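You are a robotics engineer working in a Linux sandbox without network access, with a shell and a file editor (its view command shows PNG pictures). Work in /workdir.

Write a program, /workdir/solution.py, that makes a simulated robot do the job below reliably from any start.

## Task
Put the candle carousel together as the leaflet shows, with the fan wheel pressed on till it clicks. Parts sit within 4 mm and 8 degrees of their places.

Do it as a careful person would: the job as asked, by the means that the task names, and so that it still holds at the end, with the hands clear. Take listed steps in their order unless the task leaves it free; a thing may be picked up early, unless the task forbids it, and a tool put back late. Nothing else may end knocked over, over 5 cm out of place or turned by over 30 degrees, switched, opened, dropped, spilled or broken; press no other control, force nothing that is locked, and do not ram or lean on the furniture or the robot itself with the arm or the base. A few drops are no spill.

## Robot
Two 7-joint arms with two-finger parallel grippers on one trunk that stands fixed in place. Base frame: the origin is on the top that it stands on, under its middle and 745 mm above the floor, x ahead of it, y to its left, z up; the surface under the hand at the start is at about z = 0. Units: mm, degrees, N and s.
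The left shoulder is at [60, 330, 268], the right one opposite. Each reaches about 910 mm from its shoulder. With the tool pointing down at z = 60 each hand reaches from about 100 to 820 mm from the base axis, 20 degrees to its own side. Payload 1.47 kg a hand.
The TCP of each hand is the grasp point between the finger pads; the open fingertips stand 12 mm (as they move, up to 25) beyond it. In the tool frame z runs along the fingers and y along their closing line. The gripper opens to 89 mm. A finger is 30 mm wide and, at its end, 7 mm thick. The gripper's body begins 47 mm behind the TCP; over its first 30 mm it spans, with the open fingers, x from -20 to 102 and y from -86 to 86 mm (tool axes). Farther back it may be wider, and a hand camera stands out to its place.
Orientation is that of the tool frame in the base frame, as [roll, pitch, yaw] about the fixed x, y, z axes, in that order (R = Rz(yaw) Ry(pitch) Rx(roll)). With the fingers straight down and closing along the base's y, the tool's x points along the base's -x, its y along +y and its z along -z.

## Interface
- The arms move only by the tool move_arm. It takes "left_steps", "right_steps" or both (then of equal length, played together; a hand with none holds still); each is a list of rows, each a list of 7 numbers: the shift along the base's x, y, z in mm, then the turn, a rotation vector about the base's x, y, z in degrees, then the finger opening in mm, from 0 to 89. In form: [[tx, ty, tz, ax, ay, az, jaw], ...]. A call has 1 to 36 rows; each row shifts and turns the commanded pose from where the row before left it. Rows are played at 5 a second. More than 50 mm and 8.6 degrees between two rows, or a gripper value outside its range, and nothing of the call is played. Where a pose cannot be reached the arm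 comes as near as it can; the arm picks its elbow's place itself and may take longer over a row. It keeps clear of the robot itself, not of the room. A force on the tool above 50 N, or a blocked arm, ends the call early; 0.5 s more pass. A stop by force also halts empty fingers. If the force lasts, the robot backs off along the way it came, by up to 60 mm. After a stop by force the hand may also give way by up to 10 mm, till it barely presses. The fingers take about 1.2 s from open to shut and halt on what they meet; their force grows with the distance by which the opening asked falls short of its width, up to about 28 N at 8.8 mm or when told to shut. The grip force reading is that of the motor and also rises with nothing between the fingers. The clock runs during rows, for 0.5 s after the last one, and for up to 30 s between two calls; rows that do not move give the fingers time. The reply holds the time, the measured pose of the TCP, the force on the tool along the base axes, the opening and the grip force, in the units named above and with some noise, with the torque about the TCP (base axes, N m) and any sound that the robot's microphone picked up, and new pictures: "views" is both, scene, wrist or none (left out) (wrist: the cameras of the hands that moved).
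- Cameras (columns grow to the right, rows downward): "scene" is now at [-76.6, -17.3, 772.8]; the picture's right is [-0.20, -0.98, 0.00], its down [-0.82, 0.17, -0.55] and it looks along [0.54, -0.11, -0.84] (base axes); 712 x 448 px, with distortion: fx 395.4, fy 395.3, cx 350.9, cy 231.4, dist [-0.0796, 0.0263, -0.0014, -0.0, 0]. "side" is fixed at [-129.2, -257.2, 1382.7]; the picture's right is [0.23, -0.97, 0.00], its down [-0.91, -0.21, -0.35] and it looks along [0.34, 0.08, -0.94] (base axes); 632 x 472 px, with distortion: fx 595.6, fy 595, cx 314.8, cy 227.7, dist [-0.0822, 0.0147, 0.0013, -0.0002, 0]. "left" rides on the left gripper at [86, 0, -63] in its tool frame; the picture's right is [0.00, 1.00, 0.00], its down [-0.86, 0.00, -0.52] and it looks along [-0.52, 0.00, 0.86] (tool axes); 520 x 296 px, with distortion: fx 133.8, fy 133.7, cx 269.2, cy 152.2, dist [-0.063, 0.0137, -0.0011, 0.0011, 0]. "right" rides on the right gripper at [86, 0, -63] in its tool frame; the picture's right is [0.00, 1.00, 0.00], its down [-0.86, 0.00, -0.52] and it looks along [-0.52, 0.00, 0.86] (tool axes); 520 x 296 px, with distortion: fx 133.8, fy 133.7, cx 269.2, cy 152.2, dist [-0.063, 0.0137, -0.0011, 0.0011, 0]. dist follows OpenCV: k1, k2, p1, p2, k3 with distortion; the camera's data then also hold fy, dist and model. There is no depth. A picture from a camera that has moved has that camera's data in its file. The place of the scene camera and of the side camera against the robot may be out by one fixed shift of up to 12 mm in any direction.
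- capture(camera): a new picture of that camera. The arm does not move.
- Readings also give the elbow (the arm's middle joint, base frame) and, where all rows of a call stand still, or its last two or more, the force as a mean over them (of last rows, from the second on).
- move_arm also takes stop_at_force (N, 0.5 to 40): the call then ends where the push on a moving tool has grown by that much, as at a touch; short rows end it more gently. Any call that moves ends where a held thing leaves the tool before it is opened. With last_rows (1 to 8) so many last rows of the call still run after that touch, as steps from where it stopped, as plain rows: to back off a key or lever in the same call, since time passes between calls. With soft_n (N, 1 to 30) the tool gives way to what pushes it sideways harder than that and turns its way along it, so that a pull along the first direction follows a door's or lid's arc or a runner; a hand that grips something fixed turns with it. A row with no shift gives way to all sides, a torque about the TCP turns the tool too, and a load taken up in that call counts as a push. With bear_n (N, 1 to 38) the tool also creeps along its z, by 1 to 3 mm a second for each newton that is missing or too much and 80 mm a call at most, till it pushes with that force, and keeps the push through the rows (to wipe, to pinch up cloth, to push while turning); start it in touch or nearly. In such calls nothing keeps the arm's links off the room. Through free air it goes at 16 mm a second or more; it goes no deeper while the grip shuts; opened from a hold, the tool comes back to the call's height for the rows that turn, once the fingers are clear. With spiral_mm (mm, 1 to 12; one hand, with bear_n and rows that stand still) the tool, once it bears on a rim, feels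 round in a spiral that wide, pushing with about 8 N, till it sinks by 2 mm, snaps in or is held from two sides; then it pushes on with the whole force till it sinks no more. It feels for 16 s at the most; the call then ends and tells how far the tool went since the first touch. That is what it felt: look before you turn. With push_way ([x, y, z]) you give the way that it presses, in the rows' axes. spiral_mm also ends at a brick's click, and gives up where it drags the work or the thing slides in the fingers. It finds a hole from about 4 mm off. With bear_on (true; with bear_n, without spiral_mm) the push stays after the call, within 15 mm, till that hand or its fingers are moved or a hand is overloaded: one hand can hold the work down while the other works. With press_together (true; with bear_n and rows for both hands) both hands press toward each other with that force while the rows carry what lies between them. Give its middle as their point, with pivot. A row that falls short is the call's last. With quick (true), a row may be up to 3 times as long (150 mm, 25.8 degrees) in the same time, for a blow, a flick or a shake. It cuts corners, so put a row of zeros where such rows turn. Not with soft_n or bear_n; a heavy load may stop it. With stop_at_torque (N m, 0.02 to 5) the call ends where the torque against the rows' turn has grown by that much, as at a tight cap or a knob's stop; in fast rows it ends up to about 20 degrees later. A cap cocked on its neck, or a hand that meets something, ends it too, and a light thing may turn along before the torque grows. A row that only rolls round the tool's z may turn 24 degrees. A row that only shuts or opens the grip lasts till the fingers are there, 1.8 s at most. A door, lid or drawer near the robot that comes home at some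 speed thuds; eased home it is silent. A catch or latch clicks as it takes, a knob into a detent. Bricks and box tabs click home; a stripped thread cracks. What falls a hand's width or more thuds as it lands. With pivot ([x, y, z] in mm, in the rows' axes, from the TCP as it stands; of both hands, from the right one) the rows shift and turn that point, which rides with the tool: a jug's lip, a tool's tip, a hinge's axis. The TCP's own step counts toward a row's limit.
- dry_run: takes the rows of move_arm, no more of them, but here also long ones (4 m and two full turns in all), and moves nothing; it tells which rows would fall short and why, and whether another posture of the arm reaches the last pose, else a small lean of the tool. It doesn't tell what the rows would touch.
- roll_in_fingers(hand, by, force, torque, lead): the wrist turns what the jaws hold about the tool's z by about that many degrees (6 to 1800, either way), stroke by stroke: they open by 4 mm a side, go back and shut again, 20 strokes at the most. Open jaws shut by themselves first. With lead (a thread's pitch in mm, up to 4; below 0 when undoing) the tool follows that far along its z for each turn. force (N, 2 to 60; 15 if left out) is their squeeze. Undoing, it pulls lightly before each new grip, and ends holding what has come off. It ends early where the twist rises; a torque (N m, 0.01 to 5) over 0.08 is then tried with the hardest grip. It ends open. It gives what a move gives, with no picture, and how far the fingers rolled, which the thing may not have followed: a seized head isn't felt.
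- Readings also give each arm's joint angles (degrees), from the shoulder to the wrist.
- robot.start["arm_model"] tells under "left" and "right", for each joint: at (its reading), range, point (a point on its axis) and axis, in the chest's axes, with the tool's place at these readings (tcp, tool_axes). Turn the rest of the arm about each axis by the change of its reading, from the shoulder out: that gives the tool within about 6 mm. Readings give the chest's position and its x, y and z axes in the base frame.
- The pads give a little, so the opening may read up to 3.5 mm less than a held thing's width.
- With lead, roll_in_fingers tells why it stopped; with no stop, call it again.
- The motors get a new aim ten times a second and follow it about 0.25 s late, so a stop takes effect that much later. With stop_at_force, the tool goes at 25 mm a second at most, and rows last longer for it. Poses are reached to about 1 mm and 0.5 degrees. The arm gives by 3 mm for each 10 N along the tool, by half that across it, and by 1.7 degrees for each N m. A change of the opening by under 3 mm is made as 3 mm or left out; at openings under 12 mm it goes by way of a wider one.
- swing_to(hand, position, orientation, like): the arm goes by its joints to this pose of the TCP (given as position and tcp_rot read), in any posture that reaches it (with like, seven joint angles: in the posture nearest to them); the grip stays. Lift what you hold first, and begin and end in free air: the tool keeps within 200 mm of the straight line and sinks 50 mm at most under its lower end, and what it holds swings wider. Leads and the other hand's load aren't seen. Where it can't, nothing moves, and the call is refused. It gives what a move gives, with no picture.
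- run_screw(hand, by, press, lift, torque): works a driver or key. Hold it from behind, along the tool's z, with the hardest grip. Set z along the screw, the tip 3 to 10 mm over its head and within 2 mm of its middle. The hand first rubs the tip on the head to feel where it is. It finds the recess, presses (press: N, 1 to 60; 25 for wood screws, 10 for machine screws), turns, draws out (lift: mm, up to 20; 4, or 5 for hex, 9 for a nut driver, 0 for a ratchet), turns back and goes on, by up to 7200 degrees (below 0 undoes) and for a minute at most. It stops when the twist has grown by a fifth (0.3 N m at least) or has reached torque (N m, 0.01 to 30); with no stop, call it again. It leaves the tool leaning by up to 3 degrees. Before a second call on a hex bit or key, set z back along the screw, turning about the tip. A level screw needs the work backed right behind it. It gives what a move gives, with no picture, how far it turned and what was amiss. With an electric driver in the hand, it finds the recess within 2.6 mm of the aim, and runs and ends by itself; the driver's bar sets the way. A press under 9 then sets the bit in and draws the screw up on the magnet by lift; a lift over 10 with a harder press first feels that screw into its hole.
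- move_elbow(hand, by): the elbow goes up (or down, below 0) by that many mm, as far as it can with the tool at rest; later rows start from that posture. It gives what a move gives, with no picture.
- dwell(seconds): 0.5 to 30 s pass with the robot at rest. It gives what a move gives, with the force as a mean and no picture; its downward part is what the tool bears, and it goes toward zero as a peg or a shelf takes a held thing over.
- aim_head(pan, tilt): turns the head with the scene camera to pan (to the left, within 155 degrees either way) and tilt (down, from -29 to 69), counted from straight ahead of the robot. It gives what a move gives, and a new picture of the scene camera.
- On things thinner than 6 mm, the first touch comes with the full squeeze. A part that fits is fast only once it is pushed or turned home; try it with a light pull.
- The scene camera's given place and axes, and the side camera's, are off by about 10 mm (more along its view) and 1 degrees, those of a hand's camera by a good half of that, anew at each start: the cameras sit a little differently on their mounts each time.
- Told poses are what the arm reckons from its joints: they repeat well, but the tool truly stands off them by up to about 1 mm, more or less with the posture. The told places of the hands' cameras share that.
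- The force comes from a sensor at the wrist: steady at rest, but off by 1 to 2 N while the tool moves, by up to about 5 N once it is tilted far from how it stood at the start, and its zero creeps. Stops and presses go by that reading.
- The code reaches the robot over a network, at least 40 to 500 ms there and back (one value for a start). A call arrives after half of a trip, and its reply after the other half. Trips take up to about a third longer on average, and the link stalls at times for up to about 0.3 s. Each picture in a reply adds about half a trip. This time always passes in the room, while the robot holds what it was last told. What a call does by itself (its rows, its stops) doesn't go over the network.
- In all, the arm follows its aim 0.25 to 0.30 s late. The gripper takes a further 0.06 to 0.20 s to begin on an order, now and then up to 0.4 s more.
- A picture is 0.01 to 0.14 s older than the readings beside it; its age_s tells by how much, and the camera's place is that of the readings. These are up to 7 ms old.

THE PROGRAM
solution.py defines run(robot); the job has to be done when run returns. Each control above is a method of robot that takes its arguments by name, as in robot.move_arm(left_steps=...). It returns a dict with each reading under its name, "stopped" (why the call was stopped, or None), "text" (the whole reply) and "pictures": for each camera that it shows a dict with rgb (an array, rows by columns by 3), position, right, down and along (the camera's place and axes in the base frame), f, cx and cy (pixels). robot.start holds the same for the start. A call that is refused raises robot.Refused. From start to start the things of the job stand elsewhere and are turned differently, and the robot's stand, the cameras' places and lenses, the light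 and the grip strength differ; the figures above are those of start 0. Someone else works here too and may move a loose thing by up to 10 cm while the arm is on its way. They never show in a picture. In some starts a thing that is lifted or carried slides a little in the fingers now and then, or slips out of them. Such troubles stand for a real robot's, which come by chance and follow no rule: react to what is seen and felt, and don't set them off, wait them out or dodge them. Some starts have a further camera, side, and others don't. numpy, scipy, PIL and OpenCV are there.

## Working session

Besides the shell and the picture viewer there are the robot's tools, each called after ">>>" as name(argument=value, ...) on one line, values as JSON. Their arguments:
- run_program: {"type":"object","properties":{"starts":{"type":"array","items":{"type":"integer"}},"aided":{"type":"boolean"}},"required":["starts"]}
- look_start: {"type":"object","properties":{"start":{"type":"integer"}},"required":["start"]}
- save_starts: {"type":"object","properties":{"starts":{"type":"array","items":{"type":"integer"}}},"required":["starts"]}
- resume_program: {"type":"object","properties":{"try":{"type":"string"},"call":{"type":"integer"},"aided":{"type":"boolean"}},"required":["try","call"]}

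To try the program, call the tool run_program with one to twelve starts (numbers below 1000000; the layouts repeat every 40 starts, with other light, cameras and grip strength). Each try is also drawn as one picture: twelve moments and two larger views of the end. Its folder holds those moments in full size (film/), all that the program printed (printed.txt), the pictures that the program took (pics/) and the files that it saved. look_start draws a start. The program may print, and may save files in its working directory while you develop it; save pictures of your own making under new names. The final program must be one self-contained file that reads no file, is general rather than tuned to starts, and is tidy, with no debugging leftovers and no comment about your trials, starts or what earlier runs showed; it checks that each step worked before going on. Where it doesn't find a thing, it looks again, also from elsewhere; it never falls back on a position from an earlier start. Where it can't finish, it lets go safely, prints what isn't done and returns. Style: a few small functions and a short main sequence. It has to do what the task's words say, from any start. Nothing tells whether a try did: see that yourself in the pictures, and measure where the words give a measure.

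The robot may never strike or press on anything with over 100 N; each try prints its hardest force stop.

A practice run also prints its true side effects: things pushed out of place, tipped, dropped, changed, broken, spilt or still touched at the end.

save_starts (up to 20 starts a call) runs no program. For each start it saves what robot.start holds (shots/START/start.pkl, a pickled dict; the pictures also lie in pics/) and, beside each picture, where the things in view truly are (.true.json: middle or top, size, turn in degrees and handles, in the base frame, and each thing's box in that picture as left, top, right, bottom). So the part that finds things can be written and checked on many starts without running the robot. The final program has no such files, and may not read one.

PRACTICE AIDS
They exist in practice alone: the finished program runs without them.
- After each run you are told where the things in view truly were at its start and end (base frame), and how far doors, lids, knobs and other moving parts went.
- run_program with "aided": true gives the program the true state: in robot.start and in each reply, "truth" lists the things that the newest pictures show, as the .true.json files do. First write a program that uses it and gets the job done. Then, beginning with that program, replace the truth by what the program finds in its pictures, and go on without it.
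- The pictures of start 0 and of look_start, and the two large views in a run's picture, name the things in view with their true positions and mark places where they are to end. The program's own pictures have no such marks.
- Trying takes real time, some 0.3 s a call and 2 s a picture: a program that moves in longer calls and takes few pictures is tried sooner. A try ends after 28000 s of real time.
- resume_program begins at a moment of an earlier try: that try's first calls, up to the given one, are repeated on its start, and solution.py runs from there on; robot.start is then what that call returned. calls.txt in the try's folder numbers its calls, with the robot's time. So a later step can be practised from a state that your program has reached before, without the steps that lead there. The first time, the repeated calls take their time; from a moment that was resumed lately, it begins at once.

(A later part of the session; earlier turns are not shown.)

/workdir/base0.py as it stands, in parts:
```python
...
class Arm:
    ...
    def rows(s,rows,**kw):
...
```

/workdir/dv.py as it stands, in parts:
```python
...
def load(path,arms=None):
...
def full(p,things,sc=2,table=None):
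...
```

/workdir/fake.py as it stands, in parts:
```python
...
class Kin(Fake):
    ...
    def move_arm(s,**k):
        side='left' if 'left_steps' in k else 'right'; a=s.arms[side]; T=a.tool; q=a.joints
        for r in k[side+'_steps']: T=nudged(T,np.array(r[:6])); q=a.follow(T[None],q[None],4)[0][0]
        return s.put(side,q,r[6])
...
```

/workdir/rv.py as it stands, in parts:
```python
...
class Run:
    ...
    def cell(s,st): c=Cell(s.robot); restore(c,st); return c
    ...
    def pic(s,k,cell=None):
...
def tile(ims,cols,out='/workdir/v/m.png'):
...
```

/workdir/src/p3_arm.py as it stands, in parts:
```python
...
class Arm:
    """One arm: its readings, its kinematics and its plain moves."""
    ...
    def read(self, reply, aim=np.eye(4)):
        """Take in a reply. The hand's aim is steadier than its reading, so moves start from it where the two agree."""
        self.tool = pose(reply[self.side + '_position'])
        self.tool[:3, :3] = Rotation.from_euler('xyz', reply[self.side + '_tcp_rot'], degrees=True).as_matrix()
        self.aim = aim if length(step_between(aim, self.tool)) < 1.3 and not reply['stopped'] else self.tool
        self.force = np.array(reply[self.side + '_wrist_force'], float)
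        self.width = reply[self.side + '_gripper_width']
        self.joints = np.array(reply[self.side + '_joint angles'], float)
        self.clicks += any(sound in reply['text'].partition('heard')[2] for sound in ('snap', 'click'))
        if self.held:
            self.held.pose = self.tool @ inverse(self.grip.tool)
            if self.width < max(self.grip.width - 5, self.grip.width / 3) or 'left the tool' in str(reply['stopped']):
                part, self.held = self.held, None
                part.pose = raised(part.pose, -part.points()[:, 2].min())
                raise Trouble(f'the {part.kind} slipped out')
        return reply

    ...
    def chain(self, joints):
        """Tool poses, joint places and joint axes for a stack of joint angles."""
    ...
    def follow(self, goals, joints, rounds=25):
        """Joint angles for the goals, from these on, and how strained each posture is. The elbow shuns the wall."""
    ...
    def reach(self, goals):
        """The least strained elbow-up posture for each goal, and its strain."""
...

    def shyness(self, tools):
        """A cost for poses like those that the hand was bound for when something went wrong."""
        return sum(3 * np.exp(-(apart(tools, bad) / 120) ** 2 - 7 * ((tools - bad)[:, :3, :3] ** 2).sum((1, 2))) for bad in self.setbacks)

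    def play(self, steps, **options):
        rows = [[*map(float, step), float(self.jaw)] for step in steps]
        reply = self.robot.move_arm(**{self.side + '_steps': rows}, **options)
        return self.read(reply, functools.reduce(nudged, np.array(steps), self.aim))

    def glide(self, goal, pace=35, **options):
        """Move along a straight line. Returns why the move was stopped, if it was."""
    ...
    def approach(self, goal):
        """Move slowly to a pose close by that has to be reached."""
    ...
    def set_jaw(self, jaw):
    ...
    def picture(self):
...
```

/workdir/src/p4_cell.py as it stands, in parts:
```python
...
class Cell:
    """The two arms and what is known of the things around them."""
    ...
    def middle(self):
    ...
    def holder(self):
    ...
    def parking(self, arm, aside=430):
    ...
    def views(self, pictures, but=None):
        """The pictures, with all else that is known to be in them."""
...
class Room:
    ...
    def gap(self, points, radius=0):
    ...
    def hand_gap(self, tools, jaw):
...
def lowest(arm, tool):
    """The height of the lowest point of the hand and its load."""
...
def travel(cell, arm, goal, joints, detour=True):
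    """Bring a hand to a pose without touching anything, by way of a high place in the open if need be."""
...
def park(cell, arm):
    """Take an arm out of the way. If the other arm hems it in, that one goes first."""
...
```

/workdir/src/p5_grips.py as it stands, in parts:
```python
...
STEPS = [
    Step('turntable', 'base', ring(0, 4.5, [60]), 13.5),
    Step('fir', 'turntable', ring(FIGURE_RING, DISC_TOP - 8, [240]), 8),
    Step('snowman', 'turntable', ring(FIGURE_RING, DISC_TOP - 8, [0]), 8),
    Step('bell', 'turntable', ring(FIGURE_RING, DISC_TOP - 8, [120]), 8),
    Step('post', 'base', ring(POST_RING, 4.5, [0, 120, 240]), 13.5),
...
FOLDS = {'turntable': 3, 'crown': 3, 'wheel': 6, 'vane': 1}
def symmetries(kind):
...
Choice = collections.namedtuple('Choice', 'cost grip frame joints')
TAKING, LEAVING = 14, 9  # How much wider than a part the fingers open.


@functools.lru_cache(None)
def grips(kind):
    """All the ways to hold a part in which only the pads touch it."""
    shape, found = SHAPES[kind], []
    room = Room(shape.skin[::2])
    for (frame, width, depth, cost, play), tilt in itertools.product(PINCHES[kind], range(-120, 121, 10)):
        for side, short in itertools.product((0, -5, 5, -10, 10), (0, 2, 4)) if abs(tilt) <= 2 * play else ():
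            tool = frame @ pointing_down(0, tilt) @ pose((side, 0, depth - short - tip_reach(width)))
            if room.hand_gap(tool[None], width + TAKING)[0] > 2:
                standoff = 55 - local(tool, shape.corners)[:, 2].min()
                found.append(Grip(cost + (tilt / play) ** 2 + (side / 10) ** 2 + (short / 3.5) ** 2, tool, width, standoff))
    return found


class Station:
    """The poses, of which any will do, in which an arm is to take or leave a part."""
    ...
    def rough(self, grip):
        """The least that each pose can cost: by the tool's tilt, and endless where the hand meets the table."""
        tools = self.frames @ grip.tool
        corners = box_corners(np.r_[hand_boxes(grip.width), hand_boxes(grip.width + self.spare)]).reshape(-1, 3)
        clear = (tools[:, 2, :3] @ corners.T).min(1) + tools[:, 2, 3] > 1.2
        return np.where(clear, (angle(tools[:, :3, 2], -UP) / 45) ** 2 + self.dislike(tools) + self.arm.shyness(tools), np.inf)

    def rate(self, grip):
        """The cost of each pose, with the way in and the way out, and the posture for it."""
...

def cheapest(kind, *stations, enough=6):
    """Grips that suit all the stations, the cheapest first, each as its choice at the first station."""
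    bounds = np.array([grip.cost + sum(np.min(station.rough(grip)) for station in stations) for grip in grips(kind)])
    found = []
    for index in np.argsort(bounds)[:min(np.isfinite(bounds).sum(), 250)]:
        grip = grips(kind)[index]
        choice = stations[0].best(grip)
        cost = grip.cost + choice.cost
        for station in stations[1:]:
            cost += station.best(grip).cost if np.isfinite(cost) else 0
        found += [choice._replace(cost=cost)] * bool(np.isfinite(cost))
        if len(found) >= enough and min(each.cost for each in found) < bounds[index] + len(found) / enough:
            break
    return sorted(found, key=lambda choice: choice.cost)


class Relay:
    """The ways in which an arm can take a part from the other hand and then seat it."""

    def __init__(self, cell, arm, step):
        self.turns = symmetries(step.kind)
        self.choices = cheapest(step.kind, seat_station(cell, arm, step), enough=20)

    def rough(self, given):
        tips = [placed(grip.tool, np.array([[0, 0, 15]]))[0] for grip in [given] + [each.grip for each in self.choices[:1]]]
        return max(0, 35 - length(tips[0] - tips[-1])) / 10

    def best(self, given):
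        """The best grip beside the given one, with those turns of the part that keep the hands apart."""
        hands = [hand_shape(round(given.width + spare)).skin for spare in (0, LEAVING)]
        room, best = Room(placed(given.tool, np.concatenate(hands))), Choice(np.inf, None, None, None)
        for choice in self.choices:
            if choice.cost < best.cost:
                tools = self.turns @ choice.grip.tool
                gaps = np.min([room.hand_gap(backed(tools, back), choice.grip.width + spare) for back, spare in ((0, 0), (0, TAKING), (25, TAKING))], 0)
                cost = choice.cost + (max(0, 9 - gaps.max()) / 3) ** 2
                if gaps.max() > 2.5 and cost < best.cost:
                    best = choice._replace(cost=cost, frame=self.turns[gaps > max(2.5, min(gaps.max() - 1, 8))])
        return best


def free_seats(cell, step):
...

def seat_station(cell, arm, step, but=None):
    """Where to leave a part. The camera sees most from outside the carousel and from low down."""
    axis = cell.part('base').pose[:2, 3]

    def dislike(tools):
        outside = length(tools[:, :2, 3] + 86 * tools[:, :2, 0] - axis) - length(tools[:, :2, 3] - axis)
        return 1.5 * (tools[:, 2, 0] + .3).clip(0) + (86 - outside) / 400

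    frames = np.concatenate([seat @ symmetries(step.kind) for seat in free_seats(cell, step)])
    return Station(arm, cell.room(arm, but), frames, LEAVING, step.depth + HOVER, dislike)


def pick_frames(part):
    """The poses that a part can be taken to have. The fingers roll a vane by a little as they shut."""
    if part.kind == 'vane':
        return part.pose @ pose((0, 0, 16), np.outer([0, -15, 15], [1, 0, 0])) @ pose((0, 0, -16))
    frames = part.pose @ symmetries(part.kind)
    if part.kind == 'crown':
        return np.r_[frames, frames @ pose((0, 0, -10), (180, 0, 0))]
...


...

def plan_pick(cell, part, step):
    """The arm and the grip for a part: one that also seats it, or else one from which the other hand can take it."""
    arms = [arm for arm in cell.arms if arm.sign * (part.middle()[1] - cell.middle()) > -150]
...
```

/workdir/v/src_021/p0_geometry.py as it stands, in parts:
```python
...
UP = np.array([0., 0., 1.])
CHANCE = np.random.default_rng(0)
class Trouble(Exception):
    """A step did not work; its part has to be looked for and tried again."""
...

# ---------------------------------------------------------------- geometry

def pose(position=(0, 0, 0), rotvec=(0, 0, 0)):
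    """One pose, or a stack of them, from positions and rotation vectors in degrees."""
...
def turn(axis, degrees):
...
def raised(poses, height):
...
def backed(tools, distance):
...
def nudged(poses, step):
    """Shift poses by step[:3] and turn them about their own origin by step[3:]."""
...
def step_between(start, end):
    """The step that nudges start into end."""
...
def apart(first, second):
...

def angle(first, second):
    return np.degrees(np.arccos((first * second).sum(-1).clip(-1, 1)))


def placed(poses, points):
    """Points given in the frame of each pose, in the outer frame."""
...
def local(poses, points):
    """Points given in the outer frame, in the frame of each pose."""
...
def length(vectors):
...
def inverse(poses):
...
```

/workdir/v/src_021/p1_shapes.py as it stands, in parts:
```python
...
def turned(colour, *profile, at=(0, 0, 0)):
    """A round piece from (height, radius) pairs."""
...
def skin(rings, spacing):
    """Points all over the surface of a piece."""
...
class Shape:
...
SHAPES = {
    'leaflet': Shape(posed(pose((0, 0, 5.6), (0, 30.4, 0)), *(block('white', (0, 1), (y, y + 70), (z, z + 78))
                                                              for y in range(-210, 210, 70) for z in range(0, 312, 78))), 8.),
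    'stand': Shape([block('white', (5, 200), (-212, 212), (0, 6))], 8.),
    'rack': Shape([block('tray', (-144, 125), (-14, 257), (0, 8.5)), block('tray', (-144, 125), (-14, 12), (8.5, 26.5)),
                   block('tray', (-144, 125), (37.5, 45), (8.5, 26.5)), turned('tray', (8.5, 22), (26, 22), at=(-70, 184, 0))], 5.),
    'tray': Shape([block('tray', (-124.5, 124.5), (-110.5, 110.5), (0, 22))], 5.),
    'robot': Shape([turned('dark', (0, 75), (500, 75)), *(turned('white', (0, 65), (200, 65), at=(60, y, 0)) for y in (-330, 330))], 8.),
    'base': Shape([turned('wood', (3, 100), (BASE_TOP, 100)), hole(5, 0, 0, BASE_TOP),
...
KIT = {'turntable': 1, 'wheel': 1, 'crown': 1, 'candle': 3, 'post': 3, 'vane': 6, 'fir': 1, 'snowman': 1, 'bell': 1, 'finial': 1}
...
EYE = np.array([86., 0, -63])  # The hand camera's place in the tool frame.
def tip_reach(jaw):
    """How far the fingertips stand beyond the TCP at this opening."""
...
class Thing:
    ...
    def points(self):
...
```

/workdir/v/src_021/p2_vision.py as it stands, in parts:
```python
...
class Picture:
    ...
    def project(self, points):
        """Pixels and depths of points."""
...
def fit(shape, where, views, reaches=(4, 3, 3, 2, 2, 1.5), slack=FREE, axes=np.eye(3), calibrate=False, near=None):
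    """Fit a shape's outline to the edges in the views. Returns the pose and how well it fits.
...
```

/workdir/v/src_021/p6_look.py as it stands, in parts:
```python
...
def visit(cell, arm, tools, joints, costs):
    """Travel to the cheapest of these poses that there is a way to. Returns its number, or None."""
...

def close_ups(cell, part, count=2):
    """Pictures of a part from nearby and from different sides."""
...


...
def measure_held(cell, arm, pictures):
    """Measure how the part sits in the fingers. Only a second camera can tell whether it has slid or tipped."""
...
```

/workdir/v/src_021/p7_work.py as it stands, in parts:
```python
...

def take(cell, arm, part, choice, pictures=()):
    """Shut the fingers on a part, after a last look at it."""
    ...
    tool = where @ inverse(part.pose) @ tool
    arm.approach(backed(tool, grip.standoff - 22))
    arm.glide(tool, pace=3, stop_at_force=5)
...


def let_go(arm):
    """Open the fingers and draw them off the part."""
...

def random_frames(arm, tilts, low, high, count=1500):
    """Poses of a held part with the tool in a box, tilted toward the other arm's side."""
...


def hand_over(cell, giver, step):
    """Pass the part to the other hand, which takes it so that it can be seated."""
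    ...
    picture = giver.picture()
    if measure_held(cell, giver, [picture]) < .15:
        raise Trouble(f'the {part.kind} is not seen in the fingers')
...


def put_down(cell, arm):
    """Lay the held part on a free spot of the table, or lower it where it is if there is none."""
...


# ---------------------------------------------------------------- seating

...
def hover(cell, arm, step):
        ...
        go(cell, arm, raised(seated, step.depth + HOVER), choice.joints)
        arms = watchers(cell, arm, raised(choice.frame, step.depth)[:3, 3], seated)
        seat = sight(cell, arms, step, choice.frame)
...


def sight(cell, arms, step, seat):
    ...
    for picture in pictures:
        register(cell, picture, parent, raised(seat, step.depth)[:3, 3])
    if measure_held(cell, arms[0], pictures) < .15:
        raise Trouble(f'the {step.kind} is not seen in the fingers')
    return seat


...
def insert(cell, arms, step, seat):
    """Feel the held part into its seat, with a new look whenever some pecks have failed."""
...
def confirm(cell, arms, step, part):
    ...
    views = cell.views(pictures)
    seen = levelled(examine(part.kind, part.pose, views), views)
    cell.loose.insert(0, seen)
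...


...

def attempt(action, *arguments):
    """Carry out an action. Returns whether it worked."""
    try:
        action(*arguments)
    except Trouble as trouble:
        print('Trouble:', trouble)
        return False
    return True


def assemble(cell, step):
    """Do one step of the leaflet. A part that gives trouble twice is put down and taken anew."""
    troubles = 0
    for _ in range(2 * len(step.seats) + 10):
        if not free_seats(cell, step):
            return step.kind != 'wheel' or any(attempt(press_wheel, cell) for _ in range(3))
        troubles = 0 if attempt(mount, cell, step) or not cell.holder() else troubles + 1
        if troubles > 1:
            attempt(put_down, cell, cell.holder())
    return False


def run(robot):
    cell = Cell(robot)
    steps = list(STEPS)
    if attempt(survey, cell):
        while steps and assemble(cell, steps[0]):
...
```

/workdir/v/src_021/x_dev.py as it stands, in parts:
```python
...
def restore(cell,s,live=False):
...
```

```bash
cd /workdir && python - <<'E'
def sub(f,a,b):
    s=open(f).read(); assert s.count(a)==1,(f,a,s.count(a)); open(f,'w').write(s.replace(a,b))
def cut(f,a,b,new):
    s=open(f).read(); i=s.index(a); j=s.index(b,i) if b else len(s); open(f,'w').write(s[:i]+new+s[j:])
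f='src/p5_grips.py'
sub(f,"""            if room.hand_gap(tool[None], width + TAKING)[0] > 2:""","""            if room.hand_gap(tool[None], width + TAKING)[0] > 2 and room.hand_gap(tool[None], width + 3)[0] > 0:""")
cut(f,"def pick_frames(",None,'''def pick_station(cell, arm, part):
    """Where to take a part. A vane may be taken a little askew: the fingers roll it as they shut."""
    frames, askew = part.pose @ symmetries(part.kind), 0
    if part.kind == 'vane':
        rolls = np.array([0, -12, 12, -24, 24])
        frames, askew = part.pose @ pose((0, 0, 16)) @ turn('x', rolls) @ pose((0, 0, -16)), (rolls / 15) ** 2
    elif part.kind == 'crown':
        frames = np.r_[frames, frames @ pose((0, 0, -10), (180, 0, 0))]
    elif part.kind not in FOLDS:
        frames = frames @ turn('z', np.degrees(np.arctan2(part.pose[2, 1], part.pose[2, 0])))
    return Station(arm, cell.room(arm, part), frames, TAKING, LIFT, lambda tools: askew)


def plan_pick(cell, part, step):
    """The grip and the arm for a part: one that also seats it, else one for passing it on, else any."""
    sources = [pick_station(cell, arm, part) for arm in cell.arms if arm.sign * (part.middle()[1] - cell.middle()) > -260]
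    sequels = [(0, lambda arm: [seat_station(cell, arm, step, part)]), (3, lambda arm: [Relay(cell, arm.other, step)]), (12, lambda arm: [])]
    plans = []
    for extra, sequel in sequels:
        for source in sources:
            limit = min([25] + [cost for cost, _, _ in plans]) - extra
            if limit > 4 * bool(extra):
                choices = cheapest(part.kind, source, *sequel(source.arm), limit=limit)
                plans += [(choice.cost + extra, choice, source.arm) for choice in choices]
    if not plans:
        raise Trouble(f'there is no room to grip the {part.kind}')
    return min(plans, key=lambda plan: plan[0])[1:]
''')
sub(f,"""TAKING, LEAVING = 14, 9  # How much wider than a part the fingers open.
""","""TAKING, LEAVING = 14, 9  # How much wider than a part the fingers open.
HOVER, LIFT = 18, 45  # How far over its seat a part is measured, and how far it is lifted at first.
""")
sub(f,"def cheapest(kind, *stations, enough=6):","def cheapest(kind, *stations, enough=4, limit=25):")
sub(f,"[:min(np.isfinite(bounds).sum(), 250)]:","[:min((bounds < limit).sum(), 150)]:")

f='src/p7_work.py'
cut(f,"def take(","    arm.approach(backed(tool, grip.standoff - 22))",'''def take(cell, arm, part, choice):
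    """Shut the fingers on a part, after a last look at it."""
    grip, tool, planned = choice.grip, choice.frame @ choice.grip.tool, part.pose
    travel(cell, arm, backed(tool, grip.standoff), choice.joints)
    arm.set_jaw(grip.width + TAKING)
    pictures, slack = [arm.picture()], (4, 4, .3, .3, .3, 3)
    if arm.other.held:
        pictures, slack = pictures + [arm.other.picture()], (4, 4, 4, 6, 6, 6)
        measure_held(cell, arm.other, pictures)
    where, score = fit(part.shape, part.pose, cell.views(pictures, part), (5, 4, 3, 2, 2, 1.5), slack)
    if score < .2 or length(step_between(planned, where) * [1, 1, 1, .6, .6, .6]) > 10:
        raise Trouble(f'the {part.kind} is not where it was')
    tool = where @ inverse(planned) @ tool
''')
cut(f,"def hand_over(","# ---------------------------------------------------------------- seating",'''def meetings(cell, giver, choice):
    """Places for the hands to meet, off the carousel: the giver's poses and postures, their costs, and the taker's choices."""
    taker, part = giver.other, giver.held
    frames = random_frames(giver, (10, 95), (170, cell.middle() - 330, 170), (480, cell.middle() + 330, 340), 3000)
    turns = choice.frame[CHANCE.choice(len(choice.frame), len(frames))]
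    gives, takes = frames @ giver.grip.tool, frames @ turns @ choice.grip.tool
    near = (1 - length(frames[:, :2, 3] - cell.part('base').pose[:2, 3]) / 220).clip(0)
    shared = 2 * near + frames[:, 2, 3] / 200 + taker.sign * takes[:, 1, 2]
    leans = (angle(gives[:, :3, 2], -UP) / 45) ** 2 + (angle(takes[:, :3, 2], -UP) / 45) ** 2
    best = np.argsort(shared + leans)[:250]
    best = best[np.argsort(shared[best] + leans[best] + (giver.reach(gives[best])[1] + taker.reach(takes[best])[1]) / 20)[:36]]
    giving, postures = Station(giver, cell.room(giver), frames[best], LEAVING, LIFT).rate(giver.grip)
    taking, joints = Station(taker, cell.room(taker), (frames @ turns)[best], TAKING, LIFT).rate(choice.grip)
    crowded = cell.room(giver).gap(placed(frames[best], part.shape.skin[::5])) < 30
    choices = [choice._replace(frame=frame, joints=posture) for frame, posture in zip((frames @ turns)[best], joints)]
    return gives[best], postures, shared[best] + giving + taking + 9 * crowded, choices


def hand_over(cell, giver, step):
    """Pass the part to the other hand, which takes it so that it can be seated."""
    taker, part = giver.other, giver.held
    choice = Relay(cell, taker, step).best(giver.grip)
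    if choice.grip is None:
        raise Trouble(f'the other hand cannot take the {part.kind}')
    park(cell, taker)
    tools, postures, costs, choices = meetings(cell, giver, choice)
    meeting = visit(cell, giver, tools, postures, costs)
    if meeting is None:
        raise Trouble('there is no place for the hands to meet')
    take(cell, taker, part, choices[meeting])
    let_go(giver)
    park(cell, giver)


def put_down(cell, arm):
    """Lay the held part on its side on a free spot of the table, or lower it where it is if there is none."""
    shape, room = arm.held.shape, cell.room(arm)
    frames = random_frames(arm, (-45, 45), (130, cell.low[1] + 170, 0), (500, cell.high[1] - 170, 0), 3000)
    frames[:, 2, 3] += 2 - placed(frames, shape.corners[::3])[..., 2].min(1)
    middles = placed(frames, shape.middle[None])[:, 0]
    dislike = middles[:, 2] / 10 - 3 * abs(frames[:, 2, 1]) + (shape.radius + 60 - room.tree.query(middles)[0]).clip(0) / 10
    costs, joints = Station(arm, room, frames, LEAVING, LIFT, lambda tools: dislike).rate(arm.grip)
    attempt(park, cell, arm.other)
    visit(cell, arm, raised(frames @ arm.grip.tool, LIFT), joints, costs)
    arm.glide(raised(arm.aim, -lowest(arm, arm.aim) - 5), pace=2.5, stop_at_force=4)
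    let_go(arm)


''')
sub(f,"def random_frames(arm, tilts, low, high, count=1500):","def random_frames(arm, tilts, low, high, count=3000):")
sub(f,"cell.middle() + 330, 340), 3000)","cell.middle() + 330, 340))")
sub(f,"cell.high[1] - 170, 0), 3000)","cell.high[1] - 170, 0))")
sub(f,"""    if measure_held(cell, arms[0], pictures) < .15:
        raise Trouble(f'the {step.kind} is not seen in the fingers')
""","""    measure_held(cell, arms[0], pictures)
""")
cut(f,"def attempt(","def run(",'''def assemble(cell, step):
    """Do one step of the leaflet. A part that keeps giving trouble is put down and taken anew."""
    troubles = 0
    for _ in range(2 * len(step.seats) + 16):
        if not free_seats(cell, step):
            return step.kind != 'wheel' or any(attempt(press_wheel, cell) for _ in range(3))
        worked = attempt(mount, cell, step)
        for arm in cell.arms:
            arm.setbacks = [] if worked else arm.setbacks + [arm.goal]
        troubles = troubles + 1 if cell.holder() else 0
        if troubles > 2:
            attempt(put_down, cell, cell.holder())
    return False


''')
sub('src/p0_geometry.py','''

# ---------------------------------------------------------------- geometry''','''

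def attempt(action, *arguments):
    """Carry out an action. Returns whether it worked."""
    try:
        action(*arguments)
    except Trouble as trouble:
        print('Trouble:', trouble)
        return False
    return True


# ---------------------------------------------------------------- geometry''')
E
cat > sim.py <<'E'
# planner-only simulation: teleporting robot, perfect vision
from rv import *
import rv, fake, io, contextlib
G=fake.__dict__
class Tele(Kin):
    width=10
    def put(s,side,q,w=None):
        a=s.arms[side]; T=a.chain(q[None])[0][0]; s.calls+=1
        s.st.update({side+'_position':T[:3,3],side+'_tcp_rot':Rotation.from_matrix(T[:3,:3]).as_euler('xyz',degrees=True),side+'_joint angles':q,'stopped':None})
        if w is not None and w!=s.jaws.get(side): s.st[side+'_gripper_width']=w if w else Tele.width; s.jaws[side]=w
        a.read(s.st); return dict(s.st)
    jaws={}
    def move_arm(s,**k):
        side='left' if 'left_steps' in k else 'right'; a=s.arms[side]; T=a.tool; q=a.joints; rows=np.array(k[side+'_steps'])
        T2=functools.reduce(nudged,rows[:,:6],T); st=step_between(T,T2); n=int(max(length(st[:3])/80,length(st[3:])/25))+1
        for i in range(1,n+1): q=a.follow(nudged(T,st*i/n)[None],q[None],4)[0][0] if length(st)>1e-3 else q
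        s.put(side,q,rows[-1,6]); s.st[side+'_position']=T2[:3,3]; s.st[side+'_tcp_rot']=Rotation.from_matrix(T2[:3,:3]).as_euler('xyz',degrees=True)
        if apart(a.tool,T2)>6: return dict(s.st,stopped='short %.0f'%apart(a.tool,T2))
        a.read(s.st); return dict(s.st)
Arm.picture=lambda a: None
Cell.views=lambda *a,**k: []
G['fit']=lambda shape,where,*a,**k:(where,1.)
for n in('track','register','measure_held'): G[n]=lambda *a:1
G['examine']=lambda kind,where,views: Thing(kind,where,.9)
G['levelled']=lambda p,v:p
def lower(arm,seat,depth): arm.glide(seat@arm.grip.tool); return 0
G['lower']=lower
LOG=[]; CPU=collections.Counter()
def wrap(n,f=None):
    g=G[n]
    def w(*a,**k):
        t=time.process_time()
        if f: f(*a)
        try: return g(*a,**k)
        finally: CPU[n]+=time.process_time()-t
    G[n]=w
def _take(cell,arm,part,ch): Tele.width=ch.grip.width; LOG.append('%s w%.0f x%.0f c%.1f l%.0f'%(arm.side[0],ch.grip.width,placed(ch.grip.tool,np.array([[0,0,tip_reach(ch.grip.width)]]))[0,0],ch.cost,angle((ch.frame@ch.grip.tool)[:3,2],-UP)))
wrap('take',_take); wrap('put_down',lambda *a:LOG.append('PUT')); wrap('hand_over',lambda *a:LOG.append('>'))
for n in('plan_pick','route','meetings','hover','close_ups','watchers'): wrap(n)
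def tele_cell(R,st):
    rb=Tele(R.n%40); rb.jaws={}; c=Cell(rb); restore(c,st)
    for a in c.arms:
        a.held=None; a.jaw=89; rb.arms[a.side].wall=a.wall; a.read(rb.put(a.side,c.parking(a)[1],89))
    return c
def one(c,step,part,tries=5):
    c.loose=[t for t in c.loose if t.kind!=part.kind]+[part]; LOG.clear(); n=len(c.built); troubles=0
    for k in range(tries):
        try: G['mount'](c,step); ok=True
        except Trouble as e: LOG.append('['+str(e)+']'); ok=False
        for a in c.arms: a.setbacks=[] if ok else a.setbacks+[a.goal]
        if len(c.built)>n: return True
        troubles=troubles+1 if c.holder() else 0
        if troubles>2: attempt(G['put_down'],c,c.holder())
    return False
def rest_pose(kind,roll,pitch,xy,yaw):
    sh=SHAPES[kind]; T=turn('z',yaw)@turn('y',pitch)@turn('x',roll); T[:2,3]=xy-placed(T,sh.middle[None])[0,:2]
    return raised(T,-placed(T,sh.corners)[:,2].min())
def scatter(c,kind,roll,pitch,rng,gap=1.5,far=1e9):
    tree=cKDTree(np.concatenate([t.points() for t in c.fixed+c.built]))
    while 1:
        T=rest_pose(kind,roll,pitch,rng.uniform((110,c.low[1]+70),(c.high[0]-70,c.high[1]-70)),rng.uniform(0,360)); P=placed(T,SHAPES[kind].skin); d=tree.query(P)[0].min()
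        m=P.mean(0)
        if gap<d<far and not any((abs(local(t.pose,m[None])[0]-t.shape.middle)[:2]<np.ptp(t.shape.corners,axis=0)[:2]/2).all() for t in c.fixed[1:]+c.built[:1]) and length(m[:2]-(60,330*np.sign(m[1])))>110: return Thing(kind,T),d
E
cat > t.py <<'E'
from sim import *
print({k:len(grips(k)) for k in KIT})
rng=np.random.default_rng(int(sys.argv[1]))
for s in (2,3,4,5,6,7,9):
    R=Run(f'021_start{s}'); sts=[r for r in R.states if r[1]=='mount' and any(t[0]=='wheel' for t in r[4]['built']) and sum(t[0]=='vane' for t in r[4]['built'])<6]
    for roll,pitch in ((-77,-4),(103,-4),(170,0),(126,0)):
        c=tele_cell(R,sts[rng.integers(len(sts))][4]); c.loose=[t for t in c.loose if t.kind!='vane']
        part,d=scatter(c,'vane',roll,pitch,rng); t=time.process_time(); m=part.middle()
        ok=one(c,STEPS[8],part,4); print(s,roll,m[:2].round(),'d%.0f'%d,ok,'%.0fs'%(time.process_time()-t),' '.join(LOG),flush=True)
print(CPU)
E
export OMP_NUM_THREADS=1; timeout 560 python t.py 1
```

```text
{'turntable': 868, 'wheel': 45, 'crown': 204, 'candle': 671, 'post': 932, 'vane': 2302, 'fir': 784, 'snowman': 596, 'bell': 780, 'finial': 750}
2 -77 [ 647. -459.] d59 True 9s r w2 x84 c6.0 l34 > l w10 x22 c2.2 l69
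2 103 [ 186. -169.] d33 True 16s r w2 x75 c11.4 l24
2 170 [664. 457.] d217 True 6s l w10 x-16 c7.5 l10 > r w10 x27 c2.4 l95
2 126 [ 628. -576.] d112 True 4s r w2 x85 c8.9 l42
3 -77 [145.  98.] d76 True 26s l w12 x25 c5.7 l6 > [the other hand cannot take the vane] > [the other hand cannot take the vane] > [the other hand cannot take the vane] PUT l w2 x84 c5.2 l31 > r w10 x22 c2.2 l53
3 103 [194. 298.] d56 False 19s [there is no room to grip the vane] [there is no room to grip the vane] [there is no room to grip the vane] [there is no room to grip the vane]
3 170 [218. 279.] d27 True 6s l w10 x5 c12.2 l30 > r w10 x32 c3.4 l86
3 126 [114. 103.] d29 True 25s l w15 x26 c5.7 l9 > [the other hand cannot take the vane] > [the other hand cannot take the vane] > [the other hand cannot take the vane] PUT r w22 x-15 c10.1 l8 > l w10 x27 c2.9 l54
4 -77 [565. 459.] d107 True 8s l w22 x-10 c6.8 l4 > r w10 x32 c3.2 l51
4 103 [382. 382.] d41 True 4s l w2 x90 c7.9 l19
4 170 [124. 134.] d96 True 10s l w10 x-15 c9.8 l20 > r w10 x27 c2.4 l102
4 126 [577. 372.] d31 True 4s l w2 x90 c9.9 l42
5 -77 [ 202. -229.] d12 True 15s r w2 x86 c9.6 l31 > l w10 x22 c2.1 l70
5 103 [509. 215.] d21 True 4s l w2 x86 c7.4 l31
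5 170 [ 150. -125.] d42 False 21s [there is no room to grip the vane] [there is no room to grip the vane] [there is no room to grip the vane] [there is no room to grip the vane]
5 126 [ 178. -106.] d22 False 50s r w12 x31 c7.8 l12 [no free way for the right hand] r w12 x31 c10.3 l12 [no free way for the right hand] r w12 x26 c12.9 l12 [no free way for the right hand] r w15 x31 c20.2 l15 > [the other hand cannot take the vane]
6 -77 [ 584. -481.] d41 True 9s r w2 x86 c6.6 l43 > l w10 x22 c2.2 l61
6 103 [223. 487.] d119 True 15s l w12 x25 c7.6 l12 > [the other hand cannot take the vane] > [the other hand cannot take the vane] > [the other hand cannot take the vane] PUT r w2 x84 c6.1 l27
6 170 [ 392. -601.] d118 True 7s r w10 x-15 c6.6 l2 > l w10 x27 c2.4 l95
6 126 [257. 331.] d26 True 11s l w22 x-15 c9.9 l12 > r w10 x27 c2.5 l60
7 -77 [ 124. -170.] d52 False 48s [there is no room to grip the vane] [there is no room to grip the vane] [there is no room to grip the vane] [there is no room to grip the vane]
7 103 [ 239. -586.] d51 True 6s r w2 x84 c9.2 l30
7 170 [ 127. -461.] d47 True 7s r w2 x95 c10.4 l46 > l w10 x22 c2.1 l54
7 126 [ 134. -474.] d35 True 8s r w22 x-15 c9.6 l12 > l w10 x27 c2.4 l42
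9 -77 [320. 452.] d124 True 10s l w2 x86 c5.9 l43 > r w10 x22 c2.2 l82
9 103 [ 547. -595.] d166 True 10s r w22 x-1 c4.7 l6 > [the other hand cannot take the vane] > [the other hand cannot take the vane] > [the other hand cannot take the vane] PUT r w2 x90 c5.8 l34
9 170 [154.  51.] d9 False 22s [there is no room to grip the vane] [there is no room to grip the vane] [there is no room to grip the vane] [there is no room to grip the vane]
9 126 [ 126. -139.] d30 False 22s r w2 x76 c10.9 l43 [no free way for the right hand] [no free way for the right hand] [no free way for the right hand] PUT [there is no room to look at the vane]
Counter({'plan_pick': 279.9791596030001, 'route': 46.70234703300028, 'hand_over': 45.33146797799991, 'hover': 32.97145220899978, 'close_ups': 27.508178932000085, 'watchers': 20.192328675, 'take': 11.683771083999998, 'put_down': 8.010032589999994, 'meetings': 7.0376258360000765})
```

```bash
cd /workdir && python - <<'E'
def sub(f,a,b):
    s=open(f).read(); assert s.count(a)==1,(f,a,s.count(a)); open(f,'w').write(s.replace(a,b))
def cut(f,a,b,new):
    s=open(f).read(); i=s.index(a); j=s.index(b,i) if b else len(s); open(f,'w').write(s[:i]+new+s[j:])
sub('src/p0_geometry.py','''def angle(first''','''def likeness(poses, other, distance):
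    """1 for the same pose, fading over this distance and some 15 degrees."""
    return np.exp(-(apart(poses, other) / distance) ** 2 - 7 * ((poses - other)[..., :3, :3] ** 2).sum((-1, -2)))


def angle(first''')
cut('src/p3_arm.py','    def shyness(','    def play(','')
f='src/p5_grips.py'
sub(f,"""        return np.where(clear, (angle(tools[:, :3, 2], -UP) / 45) ** 2 + self.dislike(tools) + self.arm.shyness(tools), np.inf)""",
"""        shyness = 3 * sum(likeness(tools, setback, 120) for setback in self.arm.setbacks)
        return np.where(clear, (angle(tools[:, :3, 2], -UP) / 45) ** 2 + self.dislike(tools) + shyness, np.inf)""")
cut(f,"def cheapest(","class Relay",'''def cheapest(kind, *stations, enough=4, limit=25):
    """Grips that suit all the stations, the cheapest first, each as its choice at the first station."""
    bounds = np.array([grip.cost + sum(np.min(station.rough(grip)) for station in stations) for grip in grips(kind)])
    tools, found = np.array([grip.tool for grip in grips(kind)]), []
    for _ in range(200):
        index = bounds.argmin()
        if bounds[index] > limit or len(found) >= enough and min(each.cost for each in found) < bounds[index] + len(found) / enough:
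            break
        grip = grips(kind)[index]
        choice = stations[0].best(grip)
        cost = grip.cost + choice.cost
        for station in stations[1:]:
            cost += station.best(grip).cost if np.isfinite(cost) else 0
        found += [choice._replace(cost=cost)] * bool(np.isfinite(cost))
        bounds += min(1.5, (cost - bounds[index]).clip(0) / 3) * likeness(tools, grip.tool, 12)
        bounds[index] = np.inf
    return sorted(found, key=lambda choice: choice.cost)


''')
cut(f,"def seat_station(","def pick_station",'''def seat_station(cell, arm, step, but=None):
    """Where to leave a part. It is best held near its peg, with the camera outside the carousel and low down."""
    axis = cell.part('base').pose[:2, 3]
    frames = np.concatenate([seat @ symmetries(step.kind) for seat in free_seats(cell, step)])

    def dislike(tools):
        outside = length(tools[:, :2, 3] + EYE[0] * tools[:, :2, 0] - axis) - length(tools[:, :2, 3] - axis)
        lever = length(tools[:, :2, 3] + 15 * tools[:, :2, 2] - frames[:, :2, 3])
        return 1.5 * (tools[:, 2, 0] + .3).clip(0) + (EYE[0] - outside) / 400 + (lever - 50).clip(0)

    return Station(arm, cell.room(arm, but), frames, LEAVING, step.depth + HOVER, dislike)


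''')
sub('src/p1_shapes.py',"Shape([turned('dark', (0, 75), (500, 75)), *(turned('white', (0, 65), (200, 65), at=(60, y, 0)) for y in (-330, 330))], 8.),",
"""Shape([turned('dark', (0, 70), (130, 70)), turned('dark', (130, 35), (700, 35)),
                    *(turned('white', (0, 65), (200, 65), at=(60, y, 0)) for y in (-330, 330))], 8.),""")
E
export OMP_NUM_THREADS=1; cat > t2.py <<'E'
import json,glob,numpy as np,cv2
im=np.full((800,1500,3),255,np.uint8); cols={'vane':(0,0,255),'turn':(255,0,0),'crown':(0,160,0),'post':(0,150,200),'candle':(200,0,200)}
for n in range(40):
    seen={}
    for f in glob.glob(f'shots/{n}/pics/*.true.json'):
        d=json.load(open(f)); d=d if isinstance(d,list) else d.get('things',d)
        for t in d: seen[(t['name'],tuple(t['centre']))]=t
    for (name,c),t in seen.items():
        if 'base' in name: continue
        col=[v for k,v in cols.items() if k in name.replace('turned','')]
        cv2.circle(im,(int(750-c[1]),int(780-c[0])),4,col[0] if col else (0,0,0),-1)
for y in(-330,0,330): cv2.circle(im,(750-y,780-(60 if y else 0)),65,(99,99,99))
for x in range(0,800,100): cv2.line(im,(0,780-x),(1500,780-x),(220,220,220)); cv2.putText(im,str(x),(0,780-x),0,.5,(0,0,0))
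cv2.imwrite('v/m.png',im)
E
python t2.py; python - <<'E'
import sys; sys.path.insert(0,'/workdir')
from rv import *
R=Run('021_start5'); ims=[]
for k in (21,22,23):
    c,p=R.pic(k); im=cv2.resize(p.rgb[...,::-1],None,fx=1.5,fy=1.5); im=(255*(im/255.)**.6).astype(np.uint8)
    for uv in p.project(c.fixed[0].points()[::3])[0]: 
        if abs(uv).max()<2000: cv2.circle(im,tuple((uv*1.5).astype(int).tolist()),0,(255,255,0))
    ims.append(im[::-1,::-1])
tile(ims,2,'v/m2.png')
E
```

```text
(no output)
```

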